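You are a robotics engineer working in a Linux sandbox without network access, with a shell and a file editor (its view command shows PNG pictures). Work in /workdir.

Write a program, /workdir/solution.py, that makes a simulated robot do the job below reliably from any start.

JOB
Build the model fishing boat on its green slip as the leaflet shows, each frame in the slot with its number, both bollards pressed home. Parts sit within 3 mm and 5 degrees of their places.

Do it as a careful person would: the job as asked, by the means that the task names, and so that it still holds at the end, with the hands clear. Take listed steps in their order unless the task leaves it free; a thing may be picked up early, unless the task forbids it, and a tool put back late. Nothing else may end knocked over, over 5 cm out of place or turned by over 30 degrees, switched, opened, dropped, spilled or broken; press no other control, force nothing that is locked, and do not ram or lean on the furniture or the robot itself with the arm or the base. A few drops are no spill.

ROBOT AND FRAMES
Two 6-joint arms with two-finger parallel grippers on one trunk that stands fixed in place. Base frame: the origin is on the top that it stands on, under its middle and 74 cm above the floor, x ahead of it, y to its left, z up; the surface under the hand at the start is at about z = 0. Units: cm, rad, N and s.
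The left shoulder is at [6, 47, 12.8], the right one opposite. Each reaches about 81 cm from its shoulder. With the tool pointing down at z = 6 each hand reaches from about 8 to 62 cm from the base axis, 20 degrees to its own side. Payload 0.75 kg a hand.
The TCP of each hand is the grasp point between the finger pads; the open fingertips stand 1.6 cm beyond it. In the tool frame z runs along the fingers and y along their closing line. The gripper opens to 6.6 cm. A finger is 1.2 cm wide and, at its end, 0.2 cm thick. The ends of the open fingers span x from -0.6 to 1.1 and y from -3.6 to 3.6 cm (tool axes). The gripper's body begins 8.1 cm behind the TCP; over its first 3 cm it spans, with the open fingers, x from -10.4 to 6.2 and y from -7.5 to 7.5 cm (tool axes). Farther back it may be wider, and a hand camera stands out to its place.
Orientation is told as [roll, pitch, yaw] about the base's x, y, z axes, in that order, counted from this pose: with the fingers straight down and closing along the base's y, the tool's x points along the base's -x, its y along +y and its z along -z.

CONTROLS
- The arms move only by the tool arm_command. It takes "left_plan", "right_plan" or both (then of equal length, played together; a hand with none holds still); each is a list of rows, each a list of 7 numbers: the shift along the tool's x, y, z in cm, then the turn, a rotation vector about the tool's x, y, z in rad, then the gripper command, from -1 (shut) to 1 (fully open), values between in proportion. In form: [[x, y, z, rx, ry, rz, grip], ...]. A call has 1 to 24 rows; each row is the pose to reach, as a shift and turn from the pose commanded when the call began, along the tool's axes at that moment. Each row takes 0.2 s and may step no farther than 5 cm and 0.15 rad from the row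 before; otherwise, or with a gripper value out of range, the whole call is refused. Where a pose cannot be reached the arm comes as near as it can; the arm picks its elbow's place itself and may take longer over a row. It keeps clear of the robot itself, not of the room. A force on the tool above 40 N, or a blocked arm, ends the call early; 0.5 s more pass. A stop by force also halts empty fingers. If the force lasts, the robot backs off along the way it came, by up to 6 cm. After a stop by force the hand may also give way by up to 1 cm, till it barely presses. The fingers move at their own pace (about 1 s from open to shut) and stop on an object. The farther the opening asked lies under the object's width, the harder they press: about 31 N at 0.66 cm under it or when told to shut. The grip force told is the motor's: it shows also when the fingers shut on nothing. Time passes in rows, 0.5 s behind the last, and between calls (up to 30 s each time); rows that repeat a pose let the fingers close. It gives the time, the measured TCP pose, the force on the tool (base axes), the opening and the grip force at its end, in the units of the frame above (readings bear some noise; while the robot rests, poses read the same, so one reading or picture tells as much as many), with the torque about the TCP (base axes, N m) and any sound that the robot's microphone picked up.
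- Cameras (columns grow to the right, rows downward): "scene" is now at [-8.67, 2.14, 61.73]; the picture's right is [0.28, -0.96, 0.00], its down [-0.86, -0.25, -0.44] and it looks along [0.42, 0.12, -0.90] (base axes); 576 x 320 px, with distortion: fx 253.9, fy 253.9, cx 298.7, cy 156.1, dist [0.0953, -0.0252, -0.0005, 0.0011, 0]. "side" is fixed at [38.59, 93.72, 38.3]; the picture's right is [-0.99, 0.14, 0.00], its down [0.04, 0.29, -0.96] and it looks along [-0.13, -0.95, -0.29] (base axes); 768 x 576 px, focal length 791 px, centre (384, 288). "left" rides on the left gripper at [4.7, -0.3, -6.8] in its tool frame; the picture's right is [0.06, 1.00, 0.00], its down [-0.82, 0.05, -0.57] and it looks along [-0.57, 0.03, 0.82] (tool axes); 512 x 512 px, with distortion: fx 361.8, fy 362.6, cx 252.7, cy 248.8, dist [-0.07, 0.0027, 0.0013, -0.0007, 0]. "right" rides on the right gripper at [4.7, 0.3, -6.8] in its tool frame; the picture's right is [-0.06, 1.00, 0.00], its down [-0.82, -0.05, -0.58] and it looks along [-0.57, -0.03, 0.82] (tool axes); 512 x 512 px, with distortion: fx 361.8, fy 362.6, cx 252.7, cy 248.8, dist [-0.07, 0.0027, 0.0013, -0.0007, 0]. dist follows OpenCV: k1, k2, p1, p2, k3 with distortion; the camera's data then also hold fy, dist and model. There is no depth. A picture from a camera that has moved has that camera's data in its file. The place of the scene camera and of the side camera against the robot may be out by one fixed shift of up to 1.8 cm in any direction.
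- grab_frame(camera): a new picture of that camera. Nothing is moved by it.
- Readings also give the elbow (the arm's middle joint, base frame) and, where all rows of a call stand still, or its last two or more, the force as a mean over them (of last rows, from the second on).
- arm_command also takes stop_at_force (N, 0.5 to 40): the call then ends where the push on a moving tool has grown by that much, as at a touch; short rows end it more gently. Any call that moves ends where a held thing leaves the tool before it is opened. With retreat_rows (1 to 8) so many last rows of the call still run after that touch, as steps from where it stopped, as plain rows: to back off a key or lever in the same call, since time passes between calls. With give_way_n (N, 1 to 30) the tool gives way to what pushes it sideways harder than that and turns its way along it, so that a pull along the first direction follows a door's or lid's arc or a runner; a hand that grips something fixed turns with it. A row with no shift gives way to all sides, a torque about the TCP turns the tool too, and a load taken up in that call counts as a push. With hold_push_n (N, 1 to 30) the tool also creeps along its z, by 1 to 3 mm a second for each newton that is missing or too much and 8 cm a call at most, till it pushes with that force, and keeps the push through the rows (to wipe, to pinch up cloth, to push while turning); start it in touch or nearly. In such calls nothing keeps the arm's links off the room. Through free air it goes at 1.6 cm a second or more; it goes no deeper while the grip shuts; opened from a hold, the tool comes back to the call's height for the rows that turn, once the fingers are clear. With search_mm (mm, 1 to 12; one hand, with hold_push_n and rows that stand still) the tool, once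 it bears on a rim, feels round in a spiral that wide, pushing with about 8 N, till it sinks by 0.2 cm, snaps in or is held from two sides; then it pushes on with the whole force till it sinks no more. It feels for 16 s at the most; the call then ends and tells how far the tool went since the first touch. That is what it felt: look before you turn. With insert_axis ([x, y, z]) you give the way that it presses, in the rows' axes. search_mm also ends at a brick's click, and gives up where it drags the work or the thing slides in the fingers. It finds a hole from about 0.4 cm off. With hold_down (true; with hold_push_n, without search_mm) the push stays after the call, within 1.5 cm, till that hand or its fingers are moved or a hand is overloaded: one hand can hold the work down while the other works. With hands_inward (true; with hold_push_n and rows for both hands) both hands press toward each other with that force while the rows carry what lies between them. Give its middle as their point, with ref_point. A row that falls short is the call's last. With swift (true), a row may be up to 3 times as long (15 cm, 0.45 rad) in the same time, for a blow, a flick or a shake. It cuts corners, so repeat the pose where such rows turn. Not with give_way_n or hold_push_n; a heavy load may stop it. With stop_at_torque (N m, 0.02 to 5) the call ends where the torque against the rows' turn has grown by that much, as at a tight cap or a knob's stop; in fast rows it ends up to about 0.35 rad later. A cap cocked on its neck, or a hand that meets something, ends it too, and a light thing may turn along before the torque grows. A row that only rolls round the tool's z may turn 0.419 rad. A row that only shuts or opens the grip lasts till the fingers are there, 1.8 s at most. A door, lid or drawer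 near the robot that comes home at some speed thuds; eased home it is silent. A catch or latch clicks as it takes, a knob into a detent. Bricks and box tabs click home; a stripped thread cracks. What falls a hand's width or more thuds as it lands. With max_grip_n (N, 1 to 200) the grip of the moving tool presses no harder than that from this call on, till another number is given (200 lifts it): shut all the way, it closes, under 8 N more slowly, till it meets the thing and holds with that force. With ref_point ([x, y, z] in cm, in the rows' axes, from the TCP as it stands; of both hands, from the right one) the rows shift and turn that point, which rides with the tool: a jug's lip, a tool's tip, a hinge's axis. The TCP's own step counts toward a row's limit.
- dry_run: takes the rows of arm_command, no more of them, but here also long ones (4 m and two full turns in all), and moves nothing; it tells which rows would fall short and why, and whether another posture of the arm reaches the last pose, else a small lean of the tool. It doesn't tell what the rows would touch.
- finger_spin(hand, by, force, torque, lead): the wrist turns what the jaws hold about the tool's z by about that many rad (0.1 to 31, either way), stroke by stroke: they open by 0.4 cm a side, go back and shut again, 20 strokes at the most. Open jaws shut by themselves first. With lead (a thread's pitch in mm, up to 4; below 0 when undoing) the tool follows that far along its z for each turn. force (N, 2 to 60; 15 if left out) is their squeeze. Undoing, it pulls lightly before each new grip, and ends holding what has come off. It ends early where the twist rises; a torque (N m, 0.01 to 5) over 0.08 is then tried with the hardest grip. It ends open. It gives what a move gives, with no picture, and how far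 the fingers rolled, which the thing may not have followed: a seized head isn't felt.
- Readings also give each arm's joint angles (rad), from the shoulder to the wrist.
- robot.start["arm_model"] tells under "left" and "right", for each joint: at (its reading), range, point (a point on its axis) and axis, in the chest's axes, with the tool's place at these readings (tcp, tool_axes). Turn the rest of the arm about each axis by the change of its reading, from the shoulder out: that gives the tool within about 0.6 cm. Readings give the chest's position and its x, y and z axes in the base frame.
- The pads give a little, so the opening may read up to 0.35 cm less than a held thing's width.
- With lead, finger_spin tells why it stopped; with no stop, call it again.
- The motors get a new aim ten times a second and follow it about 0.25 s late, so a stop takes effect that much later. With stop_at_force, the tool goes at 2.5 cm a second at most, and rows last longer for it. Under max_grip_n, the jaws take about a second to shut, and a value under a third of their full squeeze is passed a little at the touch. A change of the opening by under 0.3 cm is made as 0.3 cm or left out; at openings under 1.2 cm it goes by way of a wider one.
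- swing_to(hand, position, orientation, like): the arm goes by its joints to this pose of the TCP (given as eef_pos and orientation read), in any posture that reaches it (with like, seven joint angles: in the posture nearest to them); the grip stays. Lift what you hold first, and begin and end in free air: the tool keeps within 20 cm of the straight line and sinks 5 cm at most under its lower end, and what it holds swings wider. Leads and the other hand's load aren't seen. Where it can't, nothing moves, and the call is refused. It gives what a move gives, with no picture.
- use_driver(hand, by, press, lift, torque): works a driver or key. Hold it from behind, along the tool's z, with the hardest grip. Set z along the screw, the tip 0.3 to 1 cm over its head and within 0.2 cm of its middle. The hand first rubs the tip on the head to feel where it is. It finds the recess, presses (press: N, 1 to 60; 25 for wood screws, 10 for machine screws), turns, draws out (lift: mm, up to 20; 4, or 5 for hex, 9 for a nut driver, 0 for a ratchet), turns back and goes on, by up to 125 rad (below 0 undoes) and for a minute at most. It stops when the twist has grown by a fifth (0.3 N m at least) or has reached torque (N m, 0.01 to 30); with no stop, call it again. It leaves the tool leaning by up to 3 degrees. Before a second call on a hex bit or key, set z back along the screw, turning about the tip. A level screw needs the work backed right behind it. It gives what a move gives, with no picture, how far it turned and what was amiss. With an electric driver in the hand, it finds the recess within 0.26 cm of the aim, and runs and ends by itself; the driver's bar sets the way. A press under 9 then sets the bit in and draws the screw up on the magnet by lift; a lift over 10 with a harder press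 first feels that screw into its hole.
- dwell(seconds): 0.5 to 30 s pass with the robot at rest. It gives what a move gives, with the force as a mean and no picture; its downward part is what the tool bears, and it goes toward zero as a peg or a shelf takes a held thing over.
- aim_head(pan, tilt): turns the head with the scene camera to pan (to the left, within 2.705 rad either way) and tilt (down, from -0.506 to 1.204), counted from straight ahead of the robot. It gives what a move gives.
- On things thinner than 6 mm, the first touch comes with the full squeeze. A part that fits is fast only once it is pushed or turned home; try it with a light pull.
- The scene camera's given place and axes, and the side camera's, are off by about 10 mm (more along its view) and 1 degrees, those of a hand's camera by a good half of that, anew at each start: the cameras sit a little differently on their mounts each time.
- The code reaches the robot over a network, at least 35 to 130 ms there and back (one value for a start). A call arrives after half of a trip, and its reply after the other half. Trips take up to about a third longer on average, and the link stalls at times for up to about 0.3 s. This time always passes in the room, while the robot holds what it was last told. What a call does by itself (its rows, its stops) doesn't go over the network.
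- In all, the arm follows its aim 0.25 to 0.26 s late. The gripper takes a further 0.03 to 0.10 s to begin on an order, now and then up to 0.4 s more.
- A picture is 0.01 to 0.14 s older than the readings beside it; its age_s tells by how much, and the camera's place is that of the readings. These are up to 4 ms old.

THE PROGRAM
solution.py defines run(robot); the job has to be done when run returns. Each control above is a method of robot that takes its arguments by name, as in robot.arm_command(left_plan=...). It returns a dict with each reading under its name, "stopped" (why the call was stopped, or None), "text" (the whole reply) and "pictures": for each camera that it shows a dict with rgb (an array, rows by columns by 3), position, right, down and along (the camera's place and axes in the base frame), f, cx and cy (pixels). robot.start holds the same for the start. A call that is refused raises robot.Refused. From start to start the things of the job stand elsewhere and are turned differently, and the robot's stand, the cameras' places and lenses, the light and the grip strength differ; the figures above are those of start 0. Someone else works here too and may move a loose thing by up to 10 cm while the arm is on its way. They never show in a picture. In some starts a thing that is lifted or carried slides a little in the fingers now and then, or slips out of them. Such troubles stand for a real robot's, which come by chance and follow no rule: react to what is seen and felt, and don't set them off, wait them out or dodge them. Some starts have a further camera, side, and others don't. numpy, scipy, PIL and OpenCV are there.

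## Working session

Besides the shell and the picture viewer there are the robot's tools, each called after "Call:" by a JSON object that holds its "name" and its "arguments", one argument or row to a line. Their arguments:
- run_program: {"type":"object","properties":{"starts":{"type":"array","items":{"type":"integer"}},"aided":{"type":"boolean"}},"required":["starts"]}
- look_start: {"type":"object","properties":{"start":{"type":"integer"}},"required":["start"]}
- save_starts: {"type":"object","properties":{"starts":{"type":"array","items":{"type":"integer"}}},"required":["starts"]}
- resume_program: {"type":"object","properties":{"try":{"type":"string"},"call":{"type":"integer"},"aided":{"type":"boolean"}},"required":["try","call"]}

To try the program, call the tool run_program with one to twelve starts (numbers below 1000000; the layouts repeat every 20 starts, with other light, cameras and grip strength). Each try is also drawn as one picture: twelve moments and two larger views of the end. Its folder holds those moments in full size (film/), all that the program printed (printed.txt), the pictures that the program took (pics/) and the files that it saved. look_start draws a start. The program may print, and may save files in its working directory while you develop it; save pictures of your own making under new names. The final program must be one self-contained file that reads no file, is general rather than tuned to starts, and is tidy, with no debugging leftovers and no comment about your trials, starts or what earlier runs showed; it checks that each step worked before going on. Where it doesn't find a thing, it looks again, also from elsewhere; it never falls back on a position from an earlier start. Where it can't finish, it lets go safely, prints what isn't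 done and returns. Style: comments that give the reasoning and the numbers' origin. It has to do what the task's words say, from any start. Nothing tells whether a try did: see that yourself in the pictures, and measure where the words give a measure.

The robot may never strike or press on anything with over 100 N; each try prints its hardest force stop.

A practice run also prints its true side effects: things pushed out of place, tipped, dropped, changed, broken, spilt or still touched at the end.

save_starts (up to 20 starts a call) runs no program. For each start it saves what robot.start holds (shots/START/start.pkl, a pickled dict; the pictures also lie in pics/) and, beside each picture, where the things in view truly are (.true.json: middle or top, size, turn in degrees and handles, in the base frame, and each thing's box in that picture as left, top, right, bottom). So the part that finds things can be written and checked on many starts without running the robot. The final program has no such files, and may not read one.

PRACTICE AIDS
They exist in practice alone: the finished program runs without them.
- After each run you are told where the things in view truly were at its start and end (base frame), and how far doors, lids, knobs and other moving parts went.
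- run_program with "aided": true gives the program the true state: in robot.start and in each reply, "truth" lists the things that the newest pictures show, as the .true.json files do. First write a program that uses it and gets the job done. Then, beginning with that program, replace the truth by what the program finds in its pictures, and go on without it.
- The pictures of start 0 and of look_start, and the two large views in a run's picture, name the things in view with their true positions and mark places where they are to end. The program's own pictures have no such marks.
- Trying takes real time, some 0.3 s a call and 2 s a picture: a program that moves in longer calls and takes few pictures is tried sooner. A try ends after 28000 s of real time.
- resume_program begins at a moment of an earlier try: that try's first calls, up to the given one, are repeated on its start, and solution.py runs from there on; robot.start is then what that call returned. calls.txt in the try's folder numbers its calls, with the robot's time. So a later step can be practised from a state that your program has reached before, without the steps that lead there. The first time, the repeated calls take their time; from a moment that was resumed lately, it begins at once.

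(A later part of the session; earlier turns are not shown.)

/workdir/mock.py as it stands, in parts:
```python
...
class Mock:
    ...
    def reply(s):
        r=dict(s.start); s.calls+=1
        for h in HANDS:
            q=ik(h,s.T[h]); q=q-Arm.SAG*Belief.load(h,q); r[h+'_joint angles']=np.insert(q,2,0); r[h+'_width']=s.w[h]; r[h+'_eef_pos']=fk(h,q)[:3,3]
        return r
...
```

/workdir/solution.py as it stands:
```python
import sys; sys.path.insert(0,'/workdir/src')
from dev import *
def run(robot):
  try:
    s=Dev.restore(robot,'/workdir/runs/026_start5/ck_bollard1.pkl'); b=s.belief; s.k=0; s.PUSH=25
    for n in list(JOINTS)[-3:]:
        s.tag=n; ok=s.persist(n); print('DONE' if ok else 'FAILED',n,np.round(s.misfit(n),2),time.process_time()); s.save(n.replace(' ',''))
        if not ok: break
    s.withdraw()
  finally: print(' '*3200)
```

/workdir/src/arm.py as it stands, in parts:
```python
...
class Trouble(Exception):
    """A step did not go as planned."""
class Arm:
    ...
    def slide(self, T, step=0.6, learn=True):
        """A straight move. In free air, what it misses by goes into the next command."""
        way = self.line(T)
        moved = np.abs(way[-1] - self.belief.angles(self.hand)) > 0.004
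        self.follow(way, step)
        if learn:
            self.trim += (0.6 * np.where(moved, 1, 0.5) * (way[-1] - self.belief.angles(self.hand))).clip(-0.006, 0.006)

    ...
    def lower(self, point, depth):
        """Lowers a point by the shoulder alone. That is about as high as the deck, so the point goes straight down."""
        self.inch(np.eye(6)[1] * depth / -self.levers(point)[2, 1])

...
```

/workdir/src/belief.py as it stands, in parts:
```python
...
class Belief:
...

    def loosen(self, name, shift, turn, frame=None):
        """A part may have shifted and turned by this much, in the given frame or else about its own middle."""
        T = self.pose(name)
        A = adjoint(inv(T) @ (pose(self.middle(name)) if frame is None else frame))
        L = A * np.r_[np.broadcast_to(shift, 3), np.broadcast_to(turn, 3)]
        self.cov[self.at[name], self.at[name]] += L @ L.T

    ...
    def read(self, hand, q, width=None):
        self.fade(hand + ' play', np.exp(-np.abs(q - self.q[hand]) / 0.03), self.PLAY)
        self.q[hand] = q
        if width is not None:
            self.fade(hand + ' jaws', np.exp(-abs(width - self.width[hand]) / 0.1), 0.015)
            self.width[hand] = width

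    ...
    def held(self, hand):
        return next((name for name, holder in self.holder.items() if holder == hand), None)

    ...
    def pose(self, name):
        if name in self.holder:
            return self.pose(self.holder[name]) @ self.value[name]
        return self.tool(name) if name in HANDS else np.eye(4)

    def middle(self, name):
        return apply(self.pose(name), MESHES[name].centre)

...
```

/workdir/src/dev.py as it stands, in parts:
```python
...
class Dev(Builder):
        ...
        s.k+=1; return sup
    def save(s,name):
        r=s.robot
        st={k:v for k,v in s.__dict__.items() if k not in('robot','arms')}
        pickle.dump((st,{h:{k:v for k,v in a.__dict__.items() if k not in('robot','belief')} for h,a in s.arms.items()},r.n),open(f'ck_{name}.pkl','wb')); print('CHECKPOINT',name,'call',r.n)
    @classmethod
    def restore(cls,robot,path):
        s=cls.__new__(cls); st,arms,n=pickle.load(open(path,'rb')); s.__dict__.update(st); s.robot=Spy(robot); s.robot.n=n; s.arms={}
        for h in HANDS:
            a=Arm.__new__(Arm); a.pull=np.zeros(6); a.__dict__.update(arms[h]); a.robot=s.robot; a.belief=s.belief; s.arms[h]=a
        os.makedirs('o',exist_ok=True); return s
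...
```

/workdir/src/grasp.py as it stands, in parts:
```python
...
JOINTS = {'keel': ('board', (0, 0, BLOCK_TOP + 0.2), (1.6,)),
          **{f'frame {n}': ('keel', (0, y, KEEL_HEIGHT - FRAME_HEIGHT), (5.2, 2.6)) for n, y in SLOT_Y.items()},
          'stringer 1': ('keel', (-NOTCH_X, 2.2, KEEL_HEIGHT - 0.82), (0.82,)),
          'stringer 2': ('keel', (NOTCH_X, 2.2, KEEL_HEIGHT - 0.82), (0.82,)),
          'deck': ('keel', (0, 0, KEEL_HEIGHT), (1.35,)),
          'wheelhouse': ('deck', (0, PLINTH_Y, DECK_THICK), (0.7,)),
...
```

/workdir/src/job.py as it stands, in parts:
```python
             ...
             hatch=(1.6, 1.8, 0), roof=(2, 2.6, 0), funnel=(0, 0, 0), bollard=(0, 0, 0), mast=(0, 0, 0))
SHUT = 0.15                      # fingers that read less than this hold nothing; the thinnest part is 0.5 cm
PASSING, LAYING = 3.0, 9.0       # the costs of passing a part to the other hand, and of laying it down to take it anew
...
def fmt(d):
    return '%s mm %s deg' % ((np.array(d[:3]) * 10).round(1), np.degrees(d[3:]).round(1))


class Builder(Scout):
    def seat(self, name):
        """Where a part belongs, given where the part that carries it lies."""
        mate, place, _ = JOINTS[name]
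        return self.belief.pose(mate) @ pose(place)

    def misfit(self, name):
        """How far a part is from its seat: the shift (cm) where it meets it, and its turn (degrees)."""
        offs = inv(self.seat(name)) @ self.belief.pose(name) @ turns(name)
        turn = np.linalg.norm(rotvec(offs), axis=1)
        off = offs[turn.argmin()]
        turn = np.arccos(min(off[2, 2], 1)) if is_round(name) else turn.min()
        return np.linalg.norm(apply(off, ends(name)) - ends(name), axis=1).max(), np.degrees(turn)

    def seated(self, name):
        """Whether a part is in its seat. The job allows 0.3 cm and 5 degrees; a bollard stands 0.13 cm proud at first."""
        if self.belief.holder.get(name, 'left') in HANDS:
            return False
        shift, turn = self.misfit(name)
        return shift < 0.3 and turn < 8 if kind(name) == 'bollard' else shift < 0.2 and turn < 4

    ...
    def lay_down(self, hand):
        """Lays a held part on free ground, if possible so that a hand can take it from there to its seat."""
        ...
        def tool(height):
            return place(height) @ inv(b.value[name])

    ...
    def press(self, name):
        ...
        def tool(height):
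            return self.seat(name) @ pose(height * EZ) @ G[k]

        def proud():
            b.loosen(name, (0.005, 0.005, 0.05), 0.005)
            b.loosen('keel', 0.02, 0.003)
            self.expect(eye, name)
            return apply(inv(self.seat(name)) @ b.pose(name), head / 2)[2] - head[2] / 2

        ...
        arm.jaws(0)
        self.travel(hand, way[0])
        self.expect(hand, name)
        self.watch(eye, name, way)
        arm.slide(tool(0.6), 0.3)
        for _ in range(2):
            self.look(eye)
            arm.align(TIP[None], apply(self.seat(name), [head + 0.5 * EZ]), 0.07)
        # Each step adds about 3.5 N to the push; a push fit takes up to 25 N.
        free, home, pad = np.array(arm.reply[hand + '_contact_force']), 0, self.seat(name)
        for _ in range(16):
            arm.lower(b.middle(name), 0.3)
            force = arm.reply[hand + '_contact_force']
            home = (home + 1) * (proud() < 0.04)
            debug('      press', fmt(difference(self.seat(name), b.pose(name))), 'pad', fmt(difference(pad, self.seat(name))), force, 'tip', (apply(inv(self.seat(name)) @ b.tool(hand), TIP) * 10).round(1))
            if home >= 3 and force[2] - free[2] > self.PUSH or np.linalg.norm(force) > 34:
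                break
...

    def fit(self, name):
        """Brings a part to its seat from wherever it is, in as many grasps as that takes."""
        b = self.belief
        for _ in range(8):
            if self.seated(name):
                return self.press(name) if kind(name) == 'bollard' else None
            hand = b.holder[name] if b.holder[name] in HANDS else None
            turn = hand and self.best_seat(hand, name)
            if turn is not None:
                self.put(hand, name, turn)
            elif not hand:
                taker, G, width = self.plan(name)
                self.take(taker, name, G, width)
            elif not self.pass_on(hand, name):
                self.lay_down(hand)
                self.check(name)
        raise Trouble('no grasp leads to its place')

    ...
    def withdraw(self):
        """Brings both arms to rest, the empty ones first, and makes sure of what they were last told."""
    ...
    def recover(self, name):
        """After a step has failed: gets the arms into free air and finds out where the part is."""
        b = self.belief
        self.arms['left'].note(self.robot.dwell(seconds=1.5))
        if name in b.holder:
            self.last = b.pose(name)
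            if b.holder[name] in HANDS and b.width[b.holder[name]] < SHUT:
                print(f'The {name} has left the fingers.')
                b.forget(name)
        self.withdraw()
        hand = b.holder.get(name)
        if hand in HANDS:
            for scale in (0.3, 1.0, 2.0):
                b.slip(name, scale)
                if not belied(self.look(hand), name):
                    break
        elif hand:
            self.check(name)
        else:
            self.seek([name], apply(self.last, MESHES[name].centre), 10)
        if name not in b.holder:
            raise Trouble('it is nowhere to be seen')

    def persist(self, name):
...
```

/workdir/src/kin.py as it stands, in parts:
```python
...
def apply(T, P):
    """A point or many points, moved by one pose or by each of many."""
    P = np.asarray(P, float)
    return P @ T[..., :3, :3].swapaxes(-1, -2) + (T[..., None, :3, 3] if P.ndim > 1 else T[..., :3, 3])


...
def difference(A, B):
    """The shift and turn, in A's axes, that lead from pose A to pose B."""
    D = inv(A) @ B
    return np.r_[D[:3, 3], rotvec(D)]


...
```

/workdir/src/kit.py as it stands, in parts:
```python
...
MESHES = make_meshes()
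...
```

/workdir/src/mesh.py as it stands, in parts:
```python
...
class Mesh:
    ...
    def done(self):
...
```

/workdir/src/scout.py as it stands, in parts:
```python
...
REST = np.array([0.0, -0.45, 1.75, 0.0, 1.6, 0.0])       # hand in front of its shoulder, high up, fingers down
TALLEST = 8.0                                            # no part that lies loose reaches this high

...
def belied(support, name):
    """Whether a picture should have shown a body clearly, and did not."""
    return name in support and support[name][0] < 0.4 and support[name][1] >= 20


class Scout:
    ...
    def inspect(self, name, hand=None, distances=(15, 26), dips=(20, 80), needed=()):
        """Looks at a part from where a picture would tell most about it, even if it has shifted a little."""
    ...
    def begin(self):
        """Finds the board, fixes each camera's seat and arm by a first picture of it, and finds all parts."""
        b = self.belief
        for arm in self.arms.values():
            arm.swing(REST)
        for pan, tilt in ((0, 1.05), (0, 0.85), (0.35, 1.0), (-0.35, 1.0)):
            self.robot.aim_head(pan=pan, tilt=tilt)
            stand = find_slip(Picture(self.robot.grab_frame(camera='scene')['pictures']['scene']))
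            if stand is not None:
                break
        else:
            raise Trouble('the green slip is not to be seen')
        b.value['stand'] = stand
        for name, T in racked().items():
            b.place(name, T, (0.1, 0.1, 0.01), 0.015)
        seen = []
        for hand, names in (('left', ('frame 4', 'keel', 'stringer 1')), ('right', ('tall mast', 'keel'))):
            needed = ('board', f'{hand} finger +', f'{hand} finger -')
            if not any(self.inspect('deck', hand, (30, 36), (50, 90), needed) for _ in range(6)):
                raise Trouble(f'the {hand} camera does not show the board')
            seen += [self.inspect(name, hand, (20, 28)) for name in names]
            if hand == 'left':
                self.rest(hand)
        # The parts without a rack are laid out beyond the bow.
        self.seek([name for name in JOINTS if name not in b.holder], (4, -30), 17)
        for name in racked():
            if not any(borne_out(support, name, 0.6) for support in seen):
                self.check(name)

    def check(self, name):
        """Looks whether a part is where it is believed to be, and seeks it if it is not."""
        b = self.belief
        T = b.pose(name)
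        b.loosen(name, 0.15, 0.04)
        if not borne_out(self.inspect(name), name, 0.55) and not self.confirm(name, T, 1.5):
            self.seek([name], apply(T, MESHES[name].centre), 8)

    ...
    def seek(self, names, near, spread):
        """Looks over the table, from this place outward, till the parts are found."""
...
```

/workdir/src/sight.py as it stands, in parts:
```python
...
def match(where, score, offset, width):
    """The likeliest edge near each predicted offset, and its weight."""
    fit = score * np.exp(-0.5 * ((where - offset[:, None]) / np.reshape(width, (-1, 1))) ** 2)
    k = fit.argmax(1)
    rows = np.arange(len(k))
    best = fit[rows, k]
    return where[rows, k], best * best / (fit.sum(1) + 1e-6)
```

```bash
cd /workdir && python - <<'EOF'
p='src/job.py'; s=open(p).read()
a=s.index("        # Each step adds about 3.5 N"); b=s.index("    def fit(self, name):")
s=s[:a]+'''        # Each step adds about 3.5 N. A push fit takes up to 25 N, friction hides some more, and the arm stops at 40 N.
        pad = self.seat(name)
        for _ in range(16):
            arm.lower(b.middle(name), 0.3)
            force = arm.reply[hand + '_contact_force']
            height = proud()
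            debug('      press', fmt(difference(self.seat(name), b.pose(name))), 'pad', fmt(difference(pad, self.seat(name))), force, 'tip', (apply(inv(self.seat(name)) @ b.tool(hand), TIP) * 10).round(1))
            if force[2] > (28 if height > 0.02 else 20) or np.linalg.norm(force) > 33:
                break
            if np.linalg.norm(difference(tool(0), b.tool(hand) @ pose(TIP) @ pose(-TIP))[:3]) > 9 or np.linalg.norm(apply(b.tool(hand), TIP) - apply(b.pose(name), head)) > 0.7:
                raise Trouble('the fingertips have slid off it')
        arm.slide(tool(3), 0.5, False)
        if proud() > 0.08:
            raise Trouble('it does not go home')
        debug('      pressed', fmt(difference(self.seat(name), b.pose(name))), 'pad', fmt(difference(pad, self.seat(name))))

'''.replace("np.linalg.norm(difference(tool(0), b.tool(hand) @ pose(TIP) @ pose(-TIP))[:3]) > 9 or ","")+s[b:]
s=s.replace('''        for _ in range(8):
            if self.seated(name):''','''        for _ in range(8):
            if name not in b.holder:
                raise Trouble('it is nowhere to be seen')
            if self.seated(name):''')
s=s.replace('''            self.last = b.pose(name)
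''','''            self.last[name] = b.middle(name)
''')
s=s.replace('''            self.seek([name], apply(self.last, MESHES[name].centre), 10)
        if name not in b.holder:
            raise Trouble('it is nowhere to be seen')
''','''            self.seek([name], self.last.get(name, BEYOND_BOW), 10)
''')
s=s.replace('''class Builder(Scout):
''','''class Builder(Scout):
    """Takes the parts and fits them, one hand working and the other watching."""

    def __init__(self, robot):
        super().__init__(robot)
        self.last, self.done = {}, []

''')
s+='''
    def review(self):
        """Looks the finished boat over, and returns the parts that are not in their places."""
        b, doubtful = self.belief, set()
        for name in ('bollard 1', 'hatch', 'roof', 'bollard 2'):
            for part in JOINTS:
                b.loosen(part, 0.02, 0.005)
            support = self.inspect(name, distances=(20, 30), dips=(20, 60))
            doubtful |= {part for part in ON_TOP if belied(support, part)}
        for name in doubtful:
            self.check(name)
        debug('review', doubtful, {name: np.round(self.misfit(name), 2).tolist() for name in b.holder})
        return [name for name in JOINTS if not self.seated(name)]

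    def build(self):
        self.begin()
        for name in JOINTS:
            if not self.persist(name):
                return
            self.done.append(name)
        for _ in range(3):
            amiss = self.review()
            self.done = [name for name in JOINTS if name not in amiss]
            # What carries other parts cannot be taken out again.
            if not [self.persist(name) for name in amiss if name in ON_TOP]:
                break

    def stand_down(self):
        """Lays down whatever is still held, and takes both hands clear."""
        for hand in HANDS:
            with suppress(Trouble, self.robot.Refused):
                if self.belief.held(hand):
                    self.withdraw()
                    self.lay_down(hand)
        for _ in range(2):
            with suppress(Trouble, self.robot.Refused):
                return self.withdraw()
'''
s=s.replace("SHUT = 0.15 ","ON_TOP = ('hatch', 'funnel', 'roof', 'bollard 1', 'bollard 2', 'tall mast', 'short mast')\nSHUT = 0.15 ")
open(p,'w').write(s)

p='src/scout.py'; s=open(p).read()
s=s.replace('''        # The parts without a rack are laid out beyond the bow.
        self.seek([name for name in JOINTS if name not in b.holder], (4, -30), 17)
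''','''        self.seek([name for name in JOINTS if name not in b.holder], BEYOND_BOW, 17)
        if {'bollard 1', 'bollard 2'} <= b.holder.keys() and b.middle('bollard 1')[1] > b.middle('bollard 2')[1]:
            b.swap('bollard 1', 'bollard 2')
''')
s=s.replace("TALLEST = 8.0 ","BEYOND_BOW = np.array([4, -30])                          # where the parts without a rack are laid out\nTALLEST = 8.0 ")
open(p,'w').write(s)
p='src/belief.py'; s=open(p).read()
s=s.replace('''    def loosen(self, name''','''    def swap(self, one, two):
        """Two like parts trade names."""
        for table in (self.value, self.at, self.holder):
            table[one], table[two] = table[two], table[one]

    def loosen(self, name''',1)
open(p,'w').write(s)

p='src/dev.py'; s=open(p).read()
s=s.replace('''    def save(s,name):''','''    def begin(s):
        super().begin(); print('BEGUN %.0f'%time.process_time(),s.belief.value['stand'][:2,3].round(1)); s.save('found')
    def persist(s,name):
        s.tag=name; ok=super().persist(name); print('DONE' if ok else 'FAILED',name,np.round(s.misfit(name),2) if name in s.belief.holder else '','cpu %.0f'%time.process_time(),flush=True); s.save(name.replace(' ','')); s.tag=''; return ok
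    def recover(s,name):
        s.nrec=getattr(s,'nrec',0)+1; print('RECOVER',name); s.save('trouble%d'%s.nrec); return super().recover(name)
    def save(s,name):''')
s=s.replace("s=cls.__new__(cls); st,arms,n","s=cls.__new__(cls); s.last={}; s.done=[]; st,arms,n")
s=s.replace("print('CHECKPOINT',name,'call',r.n)","print('CHECKPOINT',name,'call',r.n,flush=True)")
open(p,'w').write(s)
EOF
cat > full.py <<'EOF'
import sys; sys.path.insert(0,'/workdir/src')
from dev import *
def run(robot):
  try:
    s=Dev(robot)
    try: s.build()
    except (Trouble,robot.Refused) as e: print('GIVE UP',e)
    s.stand_down(); print('NOT DONE',[n for n in JOINTS if n not in s.done])
  except Exception:
    import traceback; traceback.print_exc(file=sys.stdout)
  finally: print(' '*3200)
EOF
cp full.py solution.py; time python mock.py 8 2>&1 | grep -v "^ \|^width\|^at grasp\|^in hand\|CHECK" | cut -c1-150 | tail -60; df -h /workdir | tail -1; du -sh runs/028_start5; nproc; free -m
```

```text
plan keel left 1.08 put 0.52 [0.  0.  3.9] [ 0.   -0.5  -0.87] [ 0.   -0.87  0.5 ]
seated keel [1.8 0.1 0.6] mm [-0.3 -0.2  0.2] deg [0.01  0.013 0.022 0.003 0.002 0.001]
DONE keel [0. 0.] cpu 9
plan frame 1 left 1.17 put 0.64 [-1.4  0.   3.8] [ 0.5   0.   -0.87] [-0.87  0.   -0.5 ]
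seated frame 1 [-0.9 -1.2 -2.7] mm [ 0.1 -0.1 -0.3] deg [0.024 0.016 0.03  0.005 0.007 0.006]
DONE frame 1 [0. 0.] cpu 12
plan frame 2 left 0.78 put 0.44 [-1.4  0.   3.8] [ 0.26  0.   -0.97] [0.97 0.   0.26]
seated frame 2 [ 0.2 -0.7 -4.7] mm [ 0.3 -0.1 -0.3] deg [0.025 0.018 0.039 0.006 0.011 0.003]
DONE frame 2 [0. 0.] cpu 14
plan frame 3 left 0.76 put 0.41 [1.4 0.  3.8] [-0.26  0.   -0.97] [-0.97  0.    0.26]
seated frame 3 [-1.5  0.8 -0.2] mm [ 0.2  0.1 -0.1] deg [0.014 0.018 0.02  0.006 0.005 0.003]
DONE frame 3 [0. 0.] cpu 16
plan frame 4 left 0.73 put 0.4 [-1.4  0.   3.8] [ 0.26  0.   -0.97] [0.97 0.   0.26]
seated frame 4 [-0.2 -0.8 -5.4] mm [ 0.3  0.1 -0.2] deg [0.018 0.016 0.029 0.005 0.007 0.003]
DONE frame 4 [0. 0.] cpu 18
plan frame 5 left 0.73 put 0.39 [1.4 0.  3.8] [-0.26  0.   -0.97] [-0.97  0.    0.26]
seated frame 5 [-2.  -0.6 -5.9] mm [-0.4 -0.2  0.2] deg [0.017 0.019 0.025 0.007 0.007 0.003]
DONE frame 5 [0. 0.] cpu 20
plan frame 6 left 0.74 put 0.39 [-1.4  0.   3.8] [ 0.26  0.   -0.97] [0.97 0.   0.26]
seated frame 6 [ 0.2 -1.6 -1.1] mm [-0.2 -0.1 -0.2] deg [0.018 0.026 0.025 0.01  0.008 0.003]
DONE frame 6 [0. 0.] cpu 22
plan stringer 1 left 1.18 put 0.32 [0.  2.2 0.3] [ 0.  0. -1.] [-0.  1.  0.]
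seated stringer 1 [ 1.7 -0.4  0.8] mm [-0.4 -0.2  0.5] deg [0.012 0.032 0.053 0.006 0.02  0.002]
DONE stringer 1 [0. 0.] cpu 25
plan stringer 2 left 1.19 put 0.33 [0.  2.2 0.3] [ 0.  0. -1.] [-0.  1.  0.]
seated stringer 2 [ 1.7 -0.5  2. ] mm [-0.5 -0.3  0.5] deg [0.011 0.022 0.041 0.005 0.014 0.002]
DONE stringer 2 [0. 0.] cpu 29
plan deck right 0.86 put 0.37 [ 0.  -4.6  1. ] [ 0.26  0.   -0.97] [-0.97  0.   -0.26]
seated deck [-0.4  1.2  3.4] mm [ 0.6 -0.3  0.2] deg [0.011 0.011 0.017 0.002 0.003 0.001]
DONE deck [0. 0.] cpu 33
plan wheelhouse right 0.94 put 0.48 [0.  0.  2.6] [ 0.    0.5  -0.87] [ 0.   -0.87 -0.5 ]
seated wheelhouse [4.4 0.  1.6] mm [ 0.   0.  -0.6] deg [0.011 0.012 0.016 0.002 0.004 0.002]
DONE wheelhouse [0. 0.] cpu 36
plan hatch right 0.8 put 0.4 [0.  0.  0.6] [ 0.  0. -1.] [ 0. -1.  0.]
seated hatch [-1.   2.4  0.3] mm [-0.1  0.1 -0.1] deg [0.013 0.012 0.019 0.007 0.008 0.003]
DONE hatch [0. 0.] cpu 41
plan funnel right 2.08 put 1.25 [ 0.  -0.6  3.6] [ 0.   -0.97 -0.26] [ 0.   -0.26  0.97]
seated funnel [-0.1 -1.4  4.1] mm [ 0.1 -0.6  0.2] deg [0.012 0.014 0.017 0.005 0.004 0.026]
DONE funnel [0. 0.] cpu 45
plan roof right 1.06 put 0.5 [0.  0.2 0.7] [ 0.    0.5  -0.87] [ 0.   -0.87 -0.5 ]
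seated roof [3.7 0.5 1. ] mm [-0.1  0.2 -0.6] deg [0.01  0.013 0.015 0.003 0.005 0.003]
DONE roof [0. 0.] cpu 48
plan bollard 1 right 2.05 put 1.18 [-0.4  0.   1.8] [-0.97  0.   -0.26] [-0.26  0.    0.97]
seated bollard 1 [-0.9  0.1  2.7] mm [ 1.4 -0.1 -0.4] deg [0.027 0.017 0.024 0.017 0.022 0.036]
bollard 1: the fingertips have slid off it
RECOVER bollard 1
bollard 1: the fingertips have slid off it
RECOVER bollard 1
bollard 1: the fingertips have slid off it
RECOVER bollard 1
bollard 1: the fingertips have slid off it
RECOVER bollard 1
bollard 1: the fingertips have slid off it
RECOVER bollard 1
bollard 1: the fingertips have slid off it
RECOVER bollard 1
bollard 1: the fingertips have slid off it
FAILED bollard 1 [0. 0.] cpu 88
NOT DONE ['bollard 1', 'bollard 2', 'tall mast', 'short mast']
layout 8 calls 1203 rows 8113 cpu 88
/dev/vda        252G  4.0G   78G   5% /
245M	runs/028_start5
2
               total        used        free      shared  buff/cache   available
Mem:            3984         349        3309          13         552        3635
Swap:              0           0           0
real	1m28.745s
user	1m27.966s
sys	0m0.478s
```

```bash
cd /workdir && du -sh runs/028_start5/* ; ls -la runs/028_start5/o | head -5
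```

```text
24K	runs/028_start5/calls.txt
41M	runs/028_start5/ck_bollard2.pkl
38M	runs/028_start5/ck_shortmast.pkl
41M	runs/028_start5/ck_tallmast.pkl
2.9M	runs/028_start5/film
948K	runs/028_start5/film.png
93M	runs/028_start5/o
29M	runs/028_start5/pics
16K	runs/028_start5/printed.txt
4.0K	runs/028_start5/solution.py
total 94856
drwxr-xr-x 2 agent agent    4096 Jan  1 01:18 .
drwxr-xr-x 5 agent agent    4096 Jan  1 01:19 ..
-rw-r--r-- 1 agent agent  228989 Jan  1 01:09 000.jpg
-rw-r--r-- 1 agent agent 1013258 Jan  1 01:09 000.pkl
```

Call:
{"name": "run_program", "arguments": {
  "starts": [100,101,102,103,118,119]
}}

```text
start 100: the program ran to its end; ended at 1035 s after 636 calls; force stops 0; side effects: none; picture: runs/029_start100/film.png
truly, at the start (base frame, cm): boat keel middle [46.3, 4.9, 5.4], turned -90.0 degrees; red dot frame middle [25.7, 38.5, 3.5], turned 0.0 degrees; orange dot frame middle [41.3, 38.5, 3.5], turned 0.0 degrees; yellow dot frame middle [30.9, 38.5, 3.5], turned 0.0 degrees; green dot frame middle [46.5, 38.5, 3.5], turned 0.0 degrees; blue dot frame middle [36.1, 38.5, 3.5], turned 0.0 degrees; purple dot frame middle [20.5, 38.5, 3.5], turned 0.0 degrees; deck stringer middle [35.5, 25.8, 2.2], turned 0.0 degrees; deck stringer middle [35.5, 29.4, 2.2], turned 0.0 degrees; boat deck middle [36.7, 5.0, 2.7], turned -90.0 degrees; white wheelhouse middle [42.0, -19.1, 3.0], turned -109.0 degrees; wheelhouse roof middle [29.7, -28.7, 1.5], turned 3.0 degrees; hatch cover middle [50.5, -34.6, 1.2], turned 1.0 degrees; boat funnel middle [36.8, -26.6, 3.8], turned -56.0 degrees; tall mast middle [25.0, -17.5, 7.2], turned -90.0 degrees; short mast middle [25.0, -22.5, 5.4], turned -90.0 degrees
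truly, at the end (base frame, cm): boat keel middle [23.0, 4.8, 7.6], turned -90.0 degrees; red dot frame middle [25.7, 38.5, 3.5], turned 0.0 degrees; orange dot frame middle [23.0, 11.5, 8.1], turned 90.0 degrees; yellow dot frame middle [23.0, 7.0, 8.1], turned -90.0 degrees; green dot frame middle [23.0, 2.6, 8.1], turned 90.0 degrees; blue dot frame middle [23.0, -1.7, 8.1], turned -90.0 degrees; purple dot frame middle [23.0, -6.1, 8.1], turned -90.0 degrees; deck stringer middle [35.5, 25.8, 2.2], turned 0.0 degrees; deck stringer middle [35.5, 29.4, 2.2], turned 0.0 degrees; boat deck middle [36.7, 5.0, 2.7], turned -90.0 degrees; white wheelhouse middle [42.0, -19.1, 3.0], turned -109.0 degrees; wheelhouse roof middle [29.7, -28.7, 1.5], turned 3.0 degrees; hatch cover middle [50.7, -34.6, 1.1], turned 0.0 degrees; boat funnel middle [36.8, -26.6, 3.8], turned -56.0 degrees; tall mast middle [25.0, -17.5, 7.2], turned -90.0 degrees; short mast middle [25.0, -22.5, 5.4], turned -90.0 degrees

start 101: the program ran to its end; ended at 2578 s after 1556 calls; force stops 0; side effects: none; picture: runs/029_start101/film.png
truly, at the start (base frame, cm): boat keel middle [51.3, -5.1, 5.4], turned -90.0 degrees; red dot frame middle [30.7, 28.5, 3.5], turned 0.0 degrees; orange dot frame middle [46.3, 28.5, 3.5], turned 0.0 degrees; yellow dot frame middle [35.9, 28.5, 3.5], turned 0.0 degrees; green dot frame middle [51.5, 28.5, 3.5], turned 0.0 degrees; blue dot frame middle [41.1, 28.5, 3.5], turned 0.0 degrees; purple dot frame middle [25.5, 28.5, 3.5], turned 0.0 degrees; deck stringer middle [40.5, 15.8, 2.2], turned 0.0 degrees; deck stringer middle [40.5, 19.4, 2.2], turned 0.0 degrees; boat deck middle [41.7, -5.0, 2.7], turned -90.0 degrees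; white wheelhouse middle [36.7, -38.8, 3.0], turned -14.0 degrees; wheelhouse roof middle [49.5, -39.6, 2.1], turned -105.0 degrees; hatch cover middle [49.2, -28.6, 1.5], turned 146.0 degrees; boat funnel middle [52.9, -46.9, 3.8], turned 30.0 degrees; tall mast middle [30.0, -27.5, 7.2], turned -90.0 degrees; short mast middle [30.0, -32.5, 5.4], turned -90.0 degrees
truly, at the end (base frame, cm): boat keel middle [28.1, -3.7, 7.6], turned -90.0 degrees; red dot frame middle [28.1, 7.3, 8.1], turned -90.0 degrees; orange dot frame middle [28.1, 2.9, 8.1], turned 90.0 degrees; yellow dot frame middle [28.1, -1.5, 8.1], turned -90.0 degrees; green dot frame middle [28.1, -5.8, 8.1], turned 90.0 degrees; blue dot frame middle [28.0, -10.2, 8.1], turned -90.0 degrees; purple dot frame middle [28.0, -14.6, 8.1], turned -90.0 degrees; deck stringer middle [25.5, -1.6, 10.3], turned -90.0 degrees; deck stringer middle [30.6, -1.7, 10.3], turned -90.0 degrees; boat deck middle [14.6, 17.8, 0.9], turned -88.0 degrees; white wheelhouse middle [36.7, -38.8, 3.0], turned -14.0 degrees; wheelhouse roof middle [49.5, -39.6, 2.1], turned -105.0 degrees; hatch cover middle [49.2, -28.6, 1.5], turned 146.0 degrees; boat funnel middle [52.9, -46.9, 3.8], turned 30.0 degrees; tall mast middle [30.0, -27.5, 7.2], turned -90.0 degrees; short mast middle [30.0, -32.5, 5.4], turned -90.0 degrees

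start 102: the program ran to its end; ended at 2503 s after 1518 calls; force stops 0; side effects: none; picture: runs/029_start102/film.png
truly, at the start (base frame, cm): boat keel middle [51.3, -5.1, 5.4], turned -90.0 degrees; red dot frame middle [30.7, 28.5, 3.5], turned 0.0 degrees; orange dot frame middle [46.3, 28.5, 3.5], turned 0.0 degrees; yellow dot frame middle [35.9, 28.5, 3.5], turned 0.0 degrees; green dot frame middle [51.5, 28.5, 3.5], turned 0.0 degrees; blue dot frame middle [41.1, 28.5, 3.5], turned 0.0 degrees; purple dot frame middle [25.5, 28.5, 3.5], turned 0.0 degrees; deck stringer middle [40.5, 15.8, 2.2], turned 0.0 degrees; deck stringer middle [40.5, 19.4, 2.2], turned 0.0 degrees; boat deck middle [41.7, -5.0, 2.7], turned -90.0 degrees; white wheelhouse middle [46.8, -27.2, 3.0], turned 0.0 degrees; wheelhouse roof middle [43.9, -48.4, 1.2], turned -11.0 degrees; hatch cover middle [34.7, -32.8, 1.5], turned 83.0 degrees; boat funnel middle [52.5, -40.7, 3.8], turned 44.0 degrees; tall mast middle [30.0, -27.5, 7.2], turned -90.0 degrees; short mast middle [30.0, -32.5, 5.4], turned -90.0 degrees
truly, at the end (base frame, cm): boat keel middle [28.0, -5.0, 7.6], turned -90.0 degrees; red dot frame middle [28.1, 6.1, 8.1], turned -90.0 degrees; orange dot frame middle [28.1, 1.7, 8.1], turned 90.0 degrees; yellow dot frame middle [28.1, -2.7, 8.1], turned -90.0 degrees; green dot frame middle [28.1, -7.1, 8.1], turned 90.0 degrees; blue dot frame middle [28.1, -11.5, 8.1], turned -90.0 degrees; purple dot frame middle [28.1, -15.9, 8.1], turned -90.0 degrees; deck stringer middle [25.5, -2.7, 10.3], turned -90.0 degrees; deck stringer middle [30.6, -2.7, 10.3], turned -90.0 degrees; boat deck middle [28.1, -4.9, 11.6], turned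 -90.0 degrees; white wheelhouse middle [28.1, 0.6, 13.2], turned 90.0 degrees; wheelhouse roof middle [28.1, 0.6, 15.2], turned -90.0 degrees; hatch cover middle [28.1, -9.5, 12.3], turned 91.0 degrees; boat funnel middle [28.1, -4.7, 14.0], turned 179.0 degrees; tall mast middle [30.0, -27.5, 7.2], turned -90.0 degrees; short mast middle [30.0, -32.5, 5.4], turned -90.0 degrees

start 103: the program ran to its end; ended at 310 s after 121 calls; force stops 0; side effects: none; picture: runs/029_start103/film.png
truly, at the start (base frame, cm): boat keel middle [46.3, -10.1, 5.4], turned -90.0 degrees; red dot frame middle [25.7, 23.5, 3.5], turned 0.0 degrees; orange dot frame middle [41.3, 23.5, 3.5], turned 0.0 degrees; yellow dot frame middle [30.9, 23.5, 3.5], turned 0.0 degrees; green dot frame middle [46.5, 23.5, 3.5], turned 0.0 degrees; blue dot frame middle [36.1, 23.5, 3.5], turned 0.0 degrees; purple dot frame middle [20.5, 23.5, 3.5], turned 0.0 degrees; deck stringer middle [35.5, 10.8, 2.2], turned 0.0 degrees; deck stringer middle [35.5, 14.4, 2.2], turned 0.0 degrees; boat deck middle [36.7, -10.0, 2.7], turned -90.0 degrees; white wheelhouse middle [43.5, -34.5, 3.0], turned -90.0 degrees; wheelhouse roof middle [41.3, -49.7, 1.5], turned 90.0 degrees; hatch cover middle [31.3, -39.3, 1.5], turned 171.0 degrees; boat funnel middle [30.3, -47.1, 3.8], turned 175.0 degrees; tall mast middle [25.0, -32.5, 7.2], turned -90.0 degrees; short mast middle [25.0, -37.5, 5.4], turned -90.0 degrees
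truly, at the end (base frame, cm): boat keel middle [46.3, -10.1, 5.4], turned -90.0 degrees; red dot frame middle [25.7, 23.5, 3.5], turned 0.0 degrees; orange dot frame middle [41.3, 23.5, 3.5], turned 0.0 degrees; yellow dot frame middle [30.9, 23.5, 3.5], turned 0.0 degrees; green dot frame middle [46.5, 23.5, 3.5], turned 0.0 degrees; blue dot frame middle [36.1, 23.5, 3.5], turned 0.0 degrees; purple dot frame middle [20.5, 23.5, 3.5], turned 0.0 degrees; deck stringer middle [35.5, 10.8, 2.2], turned 0.0 degrees; deck stringer middle [35.5, 14.4, 2.2], turned 0.0 degrees; boat deck middle [36.7, -10.0, 2.7], turned -90.0 degrees; white wheelhouse middle [43.5, -34.5, 3.0], turned -90.0 degrees; wheelhouse roof middle [41.3, -49.7, 1.5], turned 90.0 degrees; hatch cover middle [31.3, -39.3, 1.5], turned 171.0 degrees; boat funnel middle [30.3, -47.1, 3.8], turned 175.0 degrees; tall mast middle [25.0, -32.5, 7.2], turned -90.0 degrees; short mast middle [25.0, -37.5, 5.4], turned -90.0 degrees

start 118: the program ran to its end; ended at 2346 s after 1442 calls; force stops 0; side effects: none; picture: runs/029_start118/film.png
truly, at the start (base frame, cm): boat keel middle [46.3, -5.1, 5.4], turned -90.0 degrees; red dot frame middle [25.7, 28.5, 3.5], turned 0.0 degrees; orange dot frame middle [41.3, 28.5, 3.5], turned 0.0 degrees; yellow dot frame middle [30.9, 28.5, 3.5], turned 0.0 degrees; green dot frame middle [46.5, 28.5, 3.5], turned 0.0 degrees; blue dot frame middle [36.1, 28.5, 3.5], turned 0.0 degrees; purple dot frame middle [20.5, 28.5, 3.5], turned 0.0 degrees; deck stringer middle [35.5, 15.8, 2.2], turned 0.0 degrees; deck stringer middle [35.5, 19.4, 2.2], turned 0.0 degrees; boat deck middle [36.7, -5.0, 2.7], turned -90.0 degrees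; white wheelhouse middle [46.5, -27.2, 3.0], turned 174.0 degrees; wheelhouse roof middle [30.9, -32.9, 1.8], turned 75.0 degrees; hatch cover middle [30.9, -42.7, 1.5], turned -88.0 degrees; boat funnel middle [28.9, -50.1, 1.0], turned 7.0 degrees; tall mast middle [25.0, -27.5, 7.2], turned -90.0 degrees; short mast middle [25.0, -32.5, 5.4], turned -90.0 degrees
truly, at the end (base frame, cm): boat keel middle [23.1, -5.2, 7.6], turned -90.0 degrees; red dot frame middle [23.1, 5.9, 8.1], turned -89.0 degrees; orange dot frame middle [23.1, 1.5, 8.1], turned -89.0 degrees; yellow dot frame middle [23.1, -2.9, 8.1], turned -90.0 degrees; green dot frame middle [23.1, -7.2, 8.1], turned -90.0 degrees; blue dot frame middle [23.1, -11.6, 8.1], turned -90.0 degrees; purple dot frame middle [23.1, -16.0, 8.1], turned -90.0 degrees; deck stringer middle [20.5, -2.9, 10.3], turned -90.0 degrees; deck stringer middle [25.7, -2.9, 10.3], turned -90.0 degrees; boat deck middle [23.1, -5.1, 11.6], turned -90.0 degrees; white wheelhouse middle [23.0, 0.3, 13.2], turned -90.0 degrees; wheelhouse roof middle [23.1, 0.3, 15.2], turned -90.0 degrees; hatch cover middle [23.1, -9.7, 12.3], turned -90.0 degrees; boat funnel middle [23.0, -4.9, 14.0], turned -116.0 degrees; tall mast middle [23.1, -14.3, 17.4], turned -121.0 degrees; short mast middle [23.0, 5.7, 15.6], turned 179.0 degrees

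start 119: the program ran to its end; ended at 2629 s after 1680 calls; force stops 0; side effects: none; picture: runs/029_start119/film.png
truly, at the start (base frame, cm): boat keel middle [51.3, 4.9, 5.4], turned -90.0 degrees; red dot frame middle [30.7, 38.5, 3.5], turned 0.0 degrees; orange dot frame middle [46.3, 38.5, 3.5], turned 0.0 degrees; yellow dot frame middle [35.9, 38.5, 3.5], turned 0.0 degrees; green dot frame middle [51.5, 38.5, 3.5], turned 0.0 degrees; blue dot frame middle [41.1, 38.5, 3.5], turned 0.0 degrees; purple dot frame middle [25.5, 38.5, 3.5], turned 0.0 degrees; deck stringer middle [40.5, 25.8, 2.2], turned 0.0 degrees; deck stringer middle [40.5, 29.4, 2.2], turned 0.0 degrees; boat deck middle [44.1, 4.7, 2.7], turned -90.0 degrees; white wheelhouse middle [48.5, -19.5, 3.0], turned -90.0 degrees; wheelhouse roof middle [41.0, -17.5, 2.0], turned 7.0 degrees; hatch cover middle [41.0, -36.9, 1.5], turned -132.0 degrees; boat funnel middle [41.6, -23.4, 3.8], turned -164.0 degrees; tall mast middle [30.0, -17.5, 7.2], turned -90.0 degrees; short mast middle [30.0, -22.5, 5.4], turned -90.0 degrees
truly, at the end (base frame, cm): boat keel middle [28.2, 5.3, 7.6], turned -90.0 degrees; red dot frame middle [28.1, 16.3, 8.1], turned -90.0 degrees; orange dot frame middle [28.2, 11.9, 8.1], turned -90.0 degrees; yellow dot frame middle [28.2, 7.6, 8.1], turned -89.0 degrees; green dot frame middle [28.2, 3.2, 8.1], turned 91.0 degrees; blue dot frame middle [28.2, -1.2, 8.1], turned -90.0 degrees; purple dot frame middle [28.2, -5.6, 8.1], turned -90.0 degrees; deck stringer middle [25.6, 7.5, 10.3], turned -90.0 degrees; deck stringer middle [30.8, 7.5, 10.3], turned -90.0 degrees; boat deck middle [28.2, 5.4, 11.6], turned -90.0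 degrees; white wheelhouse middle [28.1, 10.8, 13.2], turned -90.0 degrees; wheelhouse roof middle [28.1, 10.7, 15.2], turned -90.0 degrees; hatch cover middle [28.2, 0.8, 12.3], turned -90.0 degrees; boat funnel middle [28.1, 5.6, 14.0], turned -58.0 degrees; tall mast middle [28.2, -3.8, 17.4], turned -115.0 degrees; short mast middle [28.1, 16.2, 15.6], turned -120.0 degrees
```

```bash
cd /workdir && cat > lg.py <<'EOF'
import sys,glob,re
for r in sorted(glob.glob(f'runs/{int(sys.argv[1]):03d}_start'+(sys.argv[2] if len(sys.argv)>2 else '*'))):
    print('==',r); out=[]
    for l in open(r+'/printed.txt'):
        l=l.rstrip()
        if not l.strip() or l[0]==' ' and 'picture dropped' not in l or re.match('width|at grasp|in hand|plan|seated|found|CHECK|RECOVER',l): continue
        m=re.match(r'DONE (.*) \[ ?([\d.]+) +([\d.]+) *\] cpu (\d+)',l)
        out.append(f'{m[1]}✓{m[4]}' if m else '\n   '+l[:230]+'\n')
    print(' '.join(out).replace('\n \n','\n'))
EOF
python lg.py 29; du -sh runs/029*
```

```text
== runs/029_start100

   BEGUN 42 [-23.1  -5. ]
 keel✓57 frame 1✓69 frame 2✓80 frame 3✓94 frame 4✓100 
   frame 5: it is not where it was
 frame 5✓114 
   frame 6: it is not where it was
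   frame 6: it is not where it was
   frame 6: it is not where it was
   frame 6: it is not where it was
   frame 6: it is not where it was
   frame 6: it is not where it was
   frame 6: it is not where it was
   FAILED frame 6 [23.72 89.94] cpu 126
   NOT DONE ['frame 6', 'stringer 1', 'stringer 2', 'deck', 'wheelhouse', 'hatch', 'funnel', 'roof', 'bollard 1', 'bollard 2', 'tall mast', 'short mast']

== runs/029_start101

   BEGUN 33 [-27.6   4.8]
   keel: it does not go in
 keel✓58 
   pass frame 1 4.11
 frame 1✓69 
   pass frame 2 4.14
 frame 2✓76 frame 3✓87 
   frame 4: it does not go in
 frame 4✓123 frame 5✓134 frame 6✓144 stringer 1✓154 stringer 2✓163 
   deck: it has turned in the fingers
   STOP [ 0.99  0.09  1.83  0.22  0.9  -2.25] [ 0.98  0.1   1.82  0.2   0.94 -2.24] t: 1672.6
   left_eef_pos: [28.84, 5.15, 21.93]
   left_orientation: [-0.7, 1.018, 0.562]
   left_contact_force: [-0.1, -0.3, -0.1]
   left_moment: [0.01, 0.02, -0.04]
   left_width: 6.6
   left_finger_force: 0.1
   left_joint angles: [0.728, 0.094, 0.0, 1.895, 1.34, 0.972, 0.951]
   left_elbow: [12.5, 41.2, 42.12]
   right_eef_pos: [27.3, -9.73, 12.98]
   right_orientation: [-0.332, 0.019, 3.121]
   right_contact_force: [-1.5, -
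   deck: the right arm stopped short: stopped in row 9 (right hand): the held thing left the tool; the commanded pose is now the measured one
   deck: it has turned in the fingers
   deck: it does not go in
   deck: it does not go in
   deck: it does not go in
   deck: it does not go down
   FAILED deck [0.32 0.34] cpu 494
   lay deck [-13.5  22.8   0. ] [0. 0. 1.] 1.89
   NOT DONE ['deck', 'wheelhouse', 'hatch', 'funnel', 'roof', 'bollard 1', 'bollard 2', 'tall mast', 'short mast']

== runs/029_start102

   BEGUN 37 [-28.1   5. ]
 keel✓46 
   pass frame 1 4.12
 frame 1✓60 
   pass frame 2 4.11
 frame 2✓72 frame 3✓84 frame 4✓92 frame 5✓106 frame 6✓114 stringer 1✓121 stringer 2✓133 deck✓165 wheelhouse✓176 hatch✓193 funnel✓203 roof✓213 bollard 1✓232 
   bollard 2: neither hand can get at it
   lay bollard 2 [ 18.5 -18.1   3.1] [ 0.  0. -1.] 10.01
   lay bollard 2 [ 11.9 -15.3   3.1] [ 0.  0. -1.] 10.02
   bollard 2: there is no place to lay it down
   lay bollard 2 [  6.6 -27.5   3.1] [ 0.  0. -1.] 10.51
   bollard 2: there is no place to lay it down
   lay bollard 2 [ 16.2 -26.4   3.1] [ 0.  0. -1.] 10.52
   lay bollard 2 [ 14.5 -21.8   3.1] [ 0.  0. -1.] 10.03
   lay bollard 2 [ 18.4 -25.5   3.1] [ 0.  0. -1.] 9.6
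   lay bollard 2 [ 18.  -26.1   3.1] [ 0.  0. -1.] 9.81
   bollard 2: no grasp leads to its place
   lay bollard 2 [  9.6 -10.7   3.1] [ 0.  0. -1.] 10.21
   lay bollard 2 [ 12.9 -10.4   3.1] [ 0.  0. -1.] 11.13
   lay bollard 2 [17.8 -6.5  3.1] [ 0.  0. -1.] 10.53
   lay bollard 2 [  8.4 -16.8   3.1] [ 0.  0. -1.] 9.58
   bollard 2: no grasp leads to its place
   lay bollard 2 [ 16.  -19.    3.1] [ 0.  0. -1.] 10.43
   lay bollard 2 [  9.9 -27.7   3.1] [ 0.  0. -1.] 10.61
   lay bollard 2 [ 19.8 -28.    3.1] [ 0.  0. -1.] 10.61
   lay bollard 2 [ 16.9 -22.3   3.1] [ 0.  0. -1.] 10.04
   bollard 2: no grasp leads to its place
   lay bollard 2 [ 12.5 -16.7   3.1] [ 0.  0. -1.] 9.83
   lay bollard 2 [ 18.3 -29.4   3.1] [ 0.  0. -1.] 10.36
   lay bollard 2 [ 15.6 -27.8   3.1] [ 0.  0. -1.] 10.31
   lay bollard 2 [ 13.7 -21.7   3.1] [ 0.  0. -1.] 9.51
   bollard 2: no grasp leads to its place
   FAILED bollard 2 [ 38.93 178.2 ] cpu 380
   lay bollard 2 [ 15.2 -16.9   3.1] [ 0.  0. -1.] 10.11
   NOT DONE ['bollard 2', 'tall mast', 'short mast']

== runs/029_start103

   refuted bollard 1 [ -4.6 -43.9   1.1]
   refuted bollard 2 [ -6.4 -13.2   1. ]
   refuted bollard 1 [  0.1 -10.6   3.6]
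   refuted bollard 1 [ -7.7 -41.5   0.6]
   refuted bollard 1 [-12.2 -46.3   0.6]
   STOP [-0.16  0.23  1.23 -0.44  1.68 -1.61] [-0.16  0.35  1.08 -0.35  1.73 -1.78] t: 301.7
   left_eef_pos: [27.22, 45.45, 26.91]
   left_orientation: [-0.298, 0.485, 0.193]
   left_contact_force: [4.3, -0.4, 0.4]
   left_moment: [0.12, -0.1, -0.02]
   left_width: 6.6
   left_finger_force: 0.1
   left_joint angles: [-0.202, -0.215, 0.0, 1.772, 0.333, 2.049, 0.148]
   left_elbow: [5.4, 46.91, 43.4]
   right_eef_pos: [49.42, -60.56, 24.5]
   right_orientation: [0.077, 0.332, 1.581]
   right_contact_force: [0.3,
   GIVE UP the right arm stopped short: None
   NOT DONE ['keel', 'frame 1', 'frame 2', 'frame 3', 'frame 4', 'frame 5', 'frame 6', 'stringer 1', 'stringer 2', 'deck', 'wheelhouse', 'hatch', 'funnel', 'roof', 'bollard 1', 'bollard 2', 'tall mast', 'short mast']

== runs/029_start118

   BEGUN 36 [-22.8   5.1]
 keel✓43 
   pass frame 1 4.33
 frame 1✓53 
   pass frame 2 4.08
 frame 2✓62 
   frame 3: it does not go in
   pass frame 3 4.17
 frame 3✓100 frame 4✓110 frame 5✓118 frame 6✓126 stringer 1✓146 stringer 2✓160 deck✓182 
   wheelhouse: it does not go in
 wheelhouse✓204 hatch✓222 
   pass funnel 4.39
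 funnel✓241 roof✓249 
   bollard 1: it is not where it was
 bollard 1✓270 
   lay bollard 2 [18.3  2.2  1.4] [0.86 0.5  0.1 ] 2.91
 bollard 2✓302 tall mast✓314 short mast✓350 
   review set() {'keel': [0.12, 0.66], 'deck': [0.11, 0.36], 'tall mast': [0.02, 0.1], 'short mast': [0.03, 0.15], 'frame 1': [0.5, 10.28], 'frame 6': [0.22, 0.83], 'frame 4': [0.1, 0.85], 'frame 2': [0.48, 2.5], 'frame 5': [0.14, 1.
   NOT DONE ['frame 1', 'frame 2', 'frame 6', 'stringer 1']

== runs/029_start119

   BEGUN 37 [-28.5  -5.1]
 keel✓46 
   frame 1: it does not go in
 frame 1✓70 frame 2✓84 frame 3✓91 frame 4✓99 frame 5✓105 frame 6✓113 stringer 1✓122 stringer 2✓129 deck✓144 wheelhouse✓163 hatch✓193 funnel✓209 
   lay roof [-12.4  -8.6   0. ] [0. 0. 1.] 1.1
 roof✓227 
   bollard 1: it does not go home
   bollard 1: it does not go home
   bollard 1: it does not go home
 bollard 1✓305 
   lay bollard 2 [-10.   -1.7   0.5] [1.  0.  0.1] 3.0
 bollard 2✓356 tall mast✓387 short mast✓458 
   review set() {'keel': [0.41, 0.66], 'deck': [0.31, 0.76], 'tall mast': [0.03, 0.07], 'short mast': [0.03, 0.3], 'frame 1': [0.52, 10.66], 'frame 6': [0.27, 3.62], 'frame 4': [0.27, 1.19], 'frame 2': [0.36, 7.42], 'frame 5': [0.46,
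   NOT DONE ['keel', 'frame 1', 'frame 2', 'frame 4', 'frame 5', 'frame 6', 'deck']

713M	runs/029_start100
1.2G	runs/029_start101
1.3G	runs/029_start102
82M	runs/029_start103
1.2G	runs/029_start118
1.4G	runs/029_start119
```

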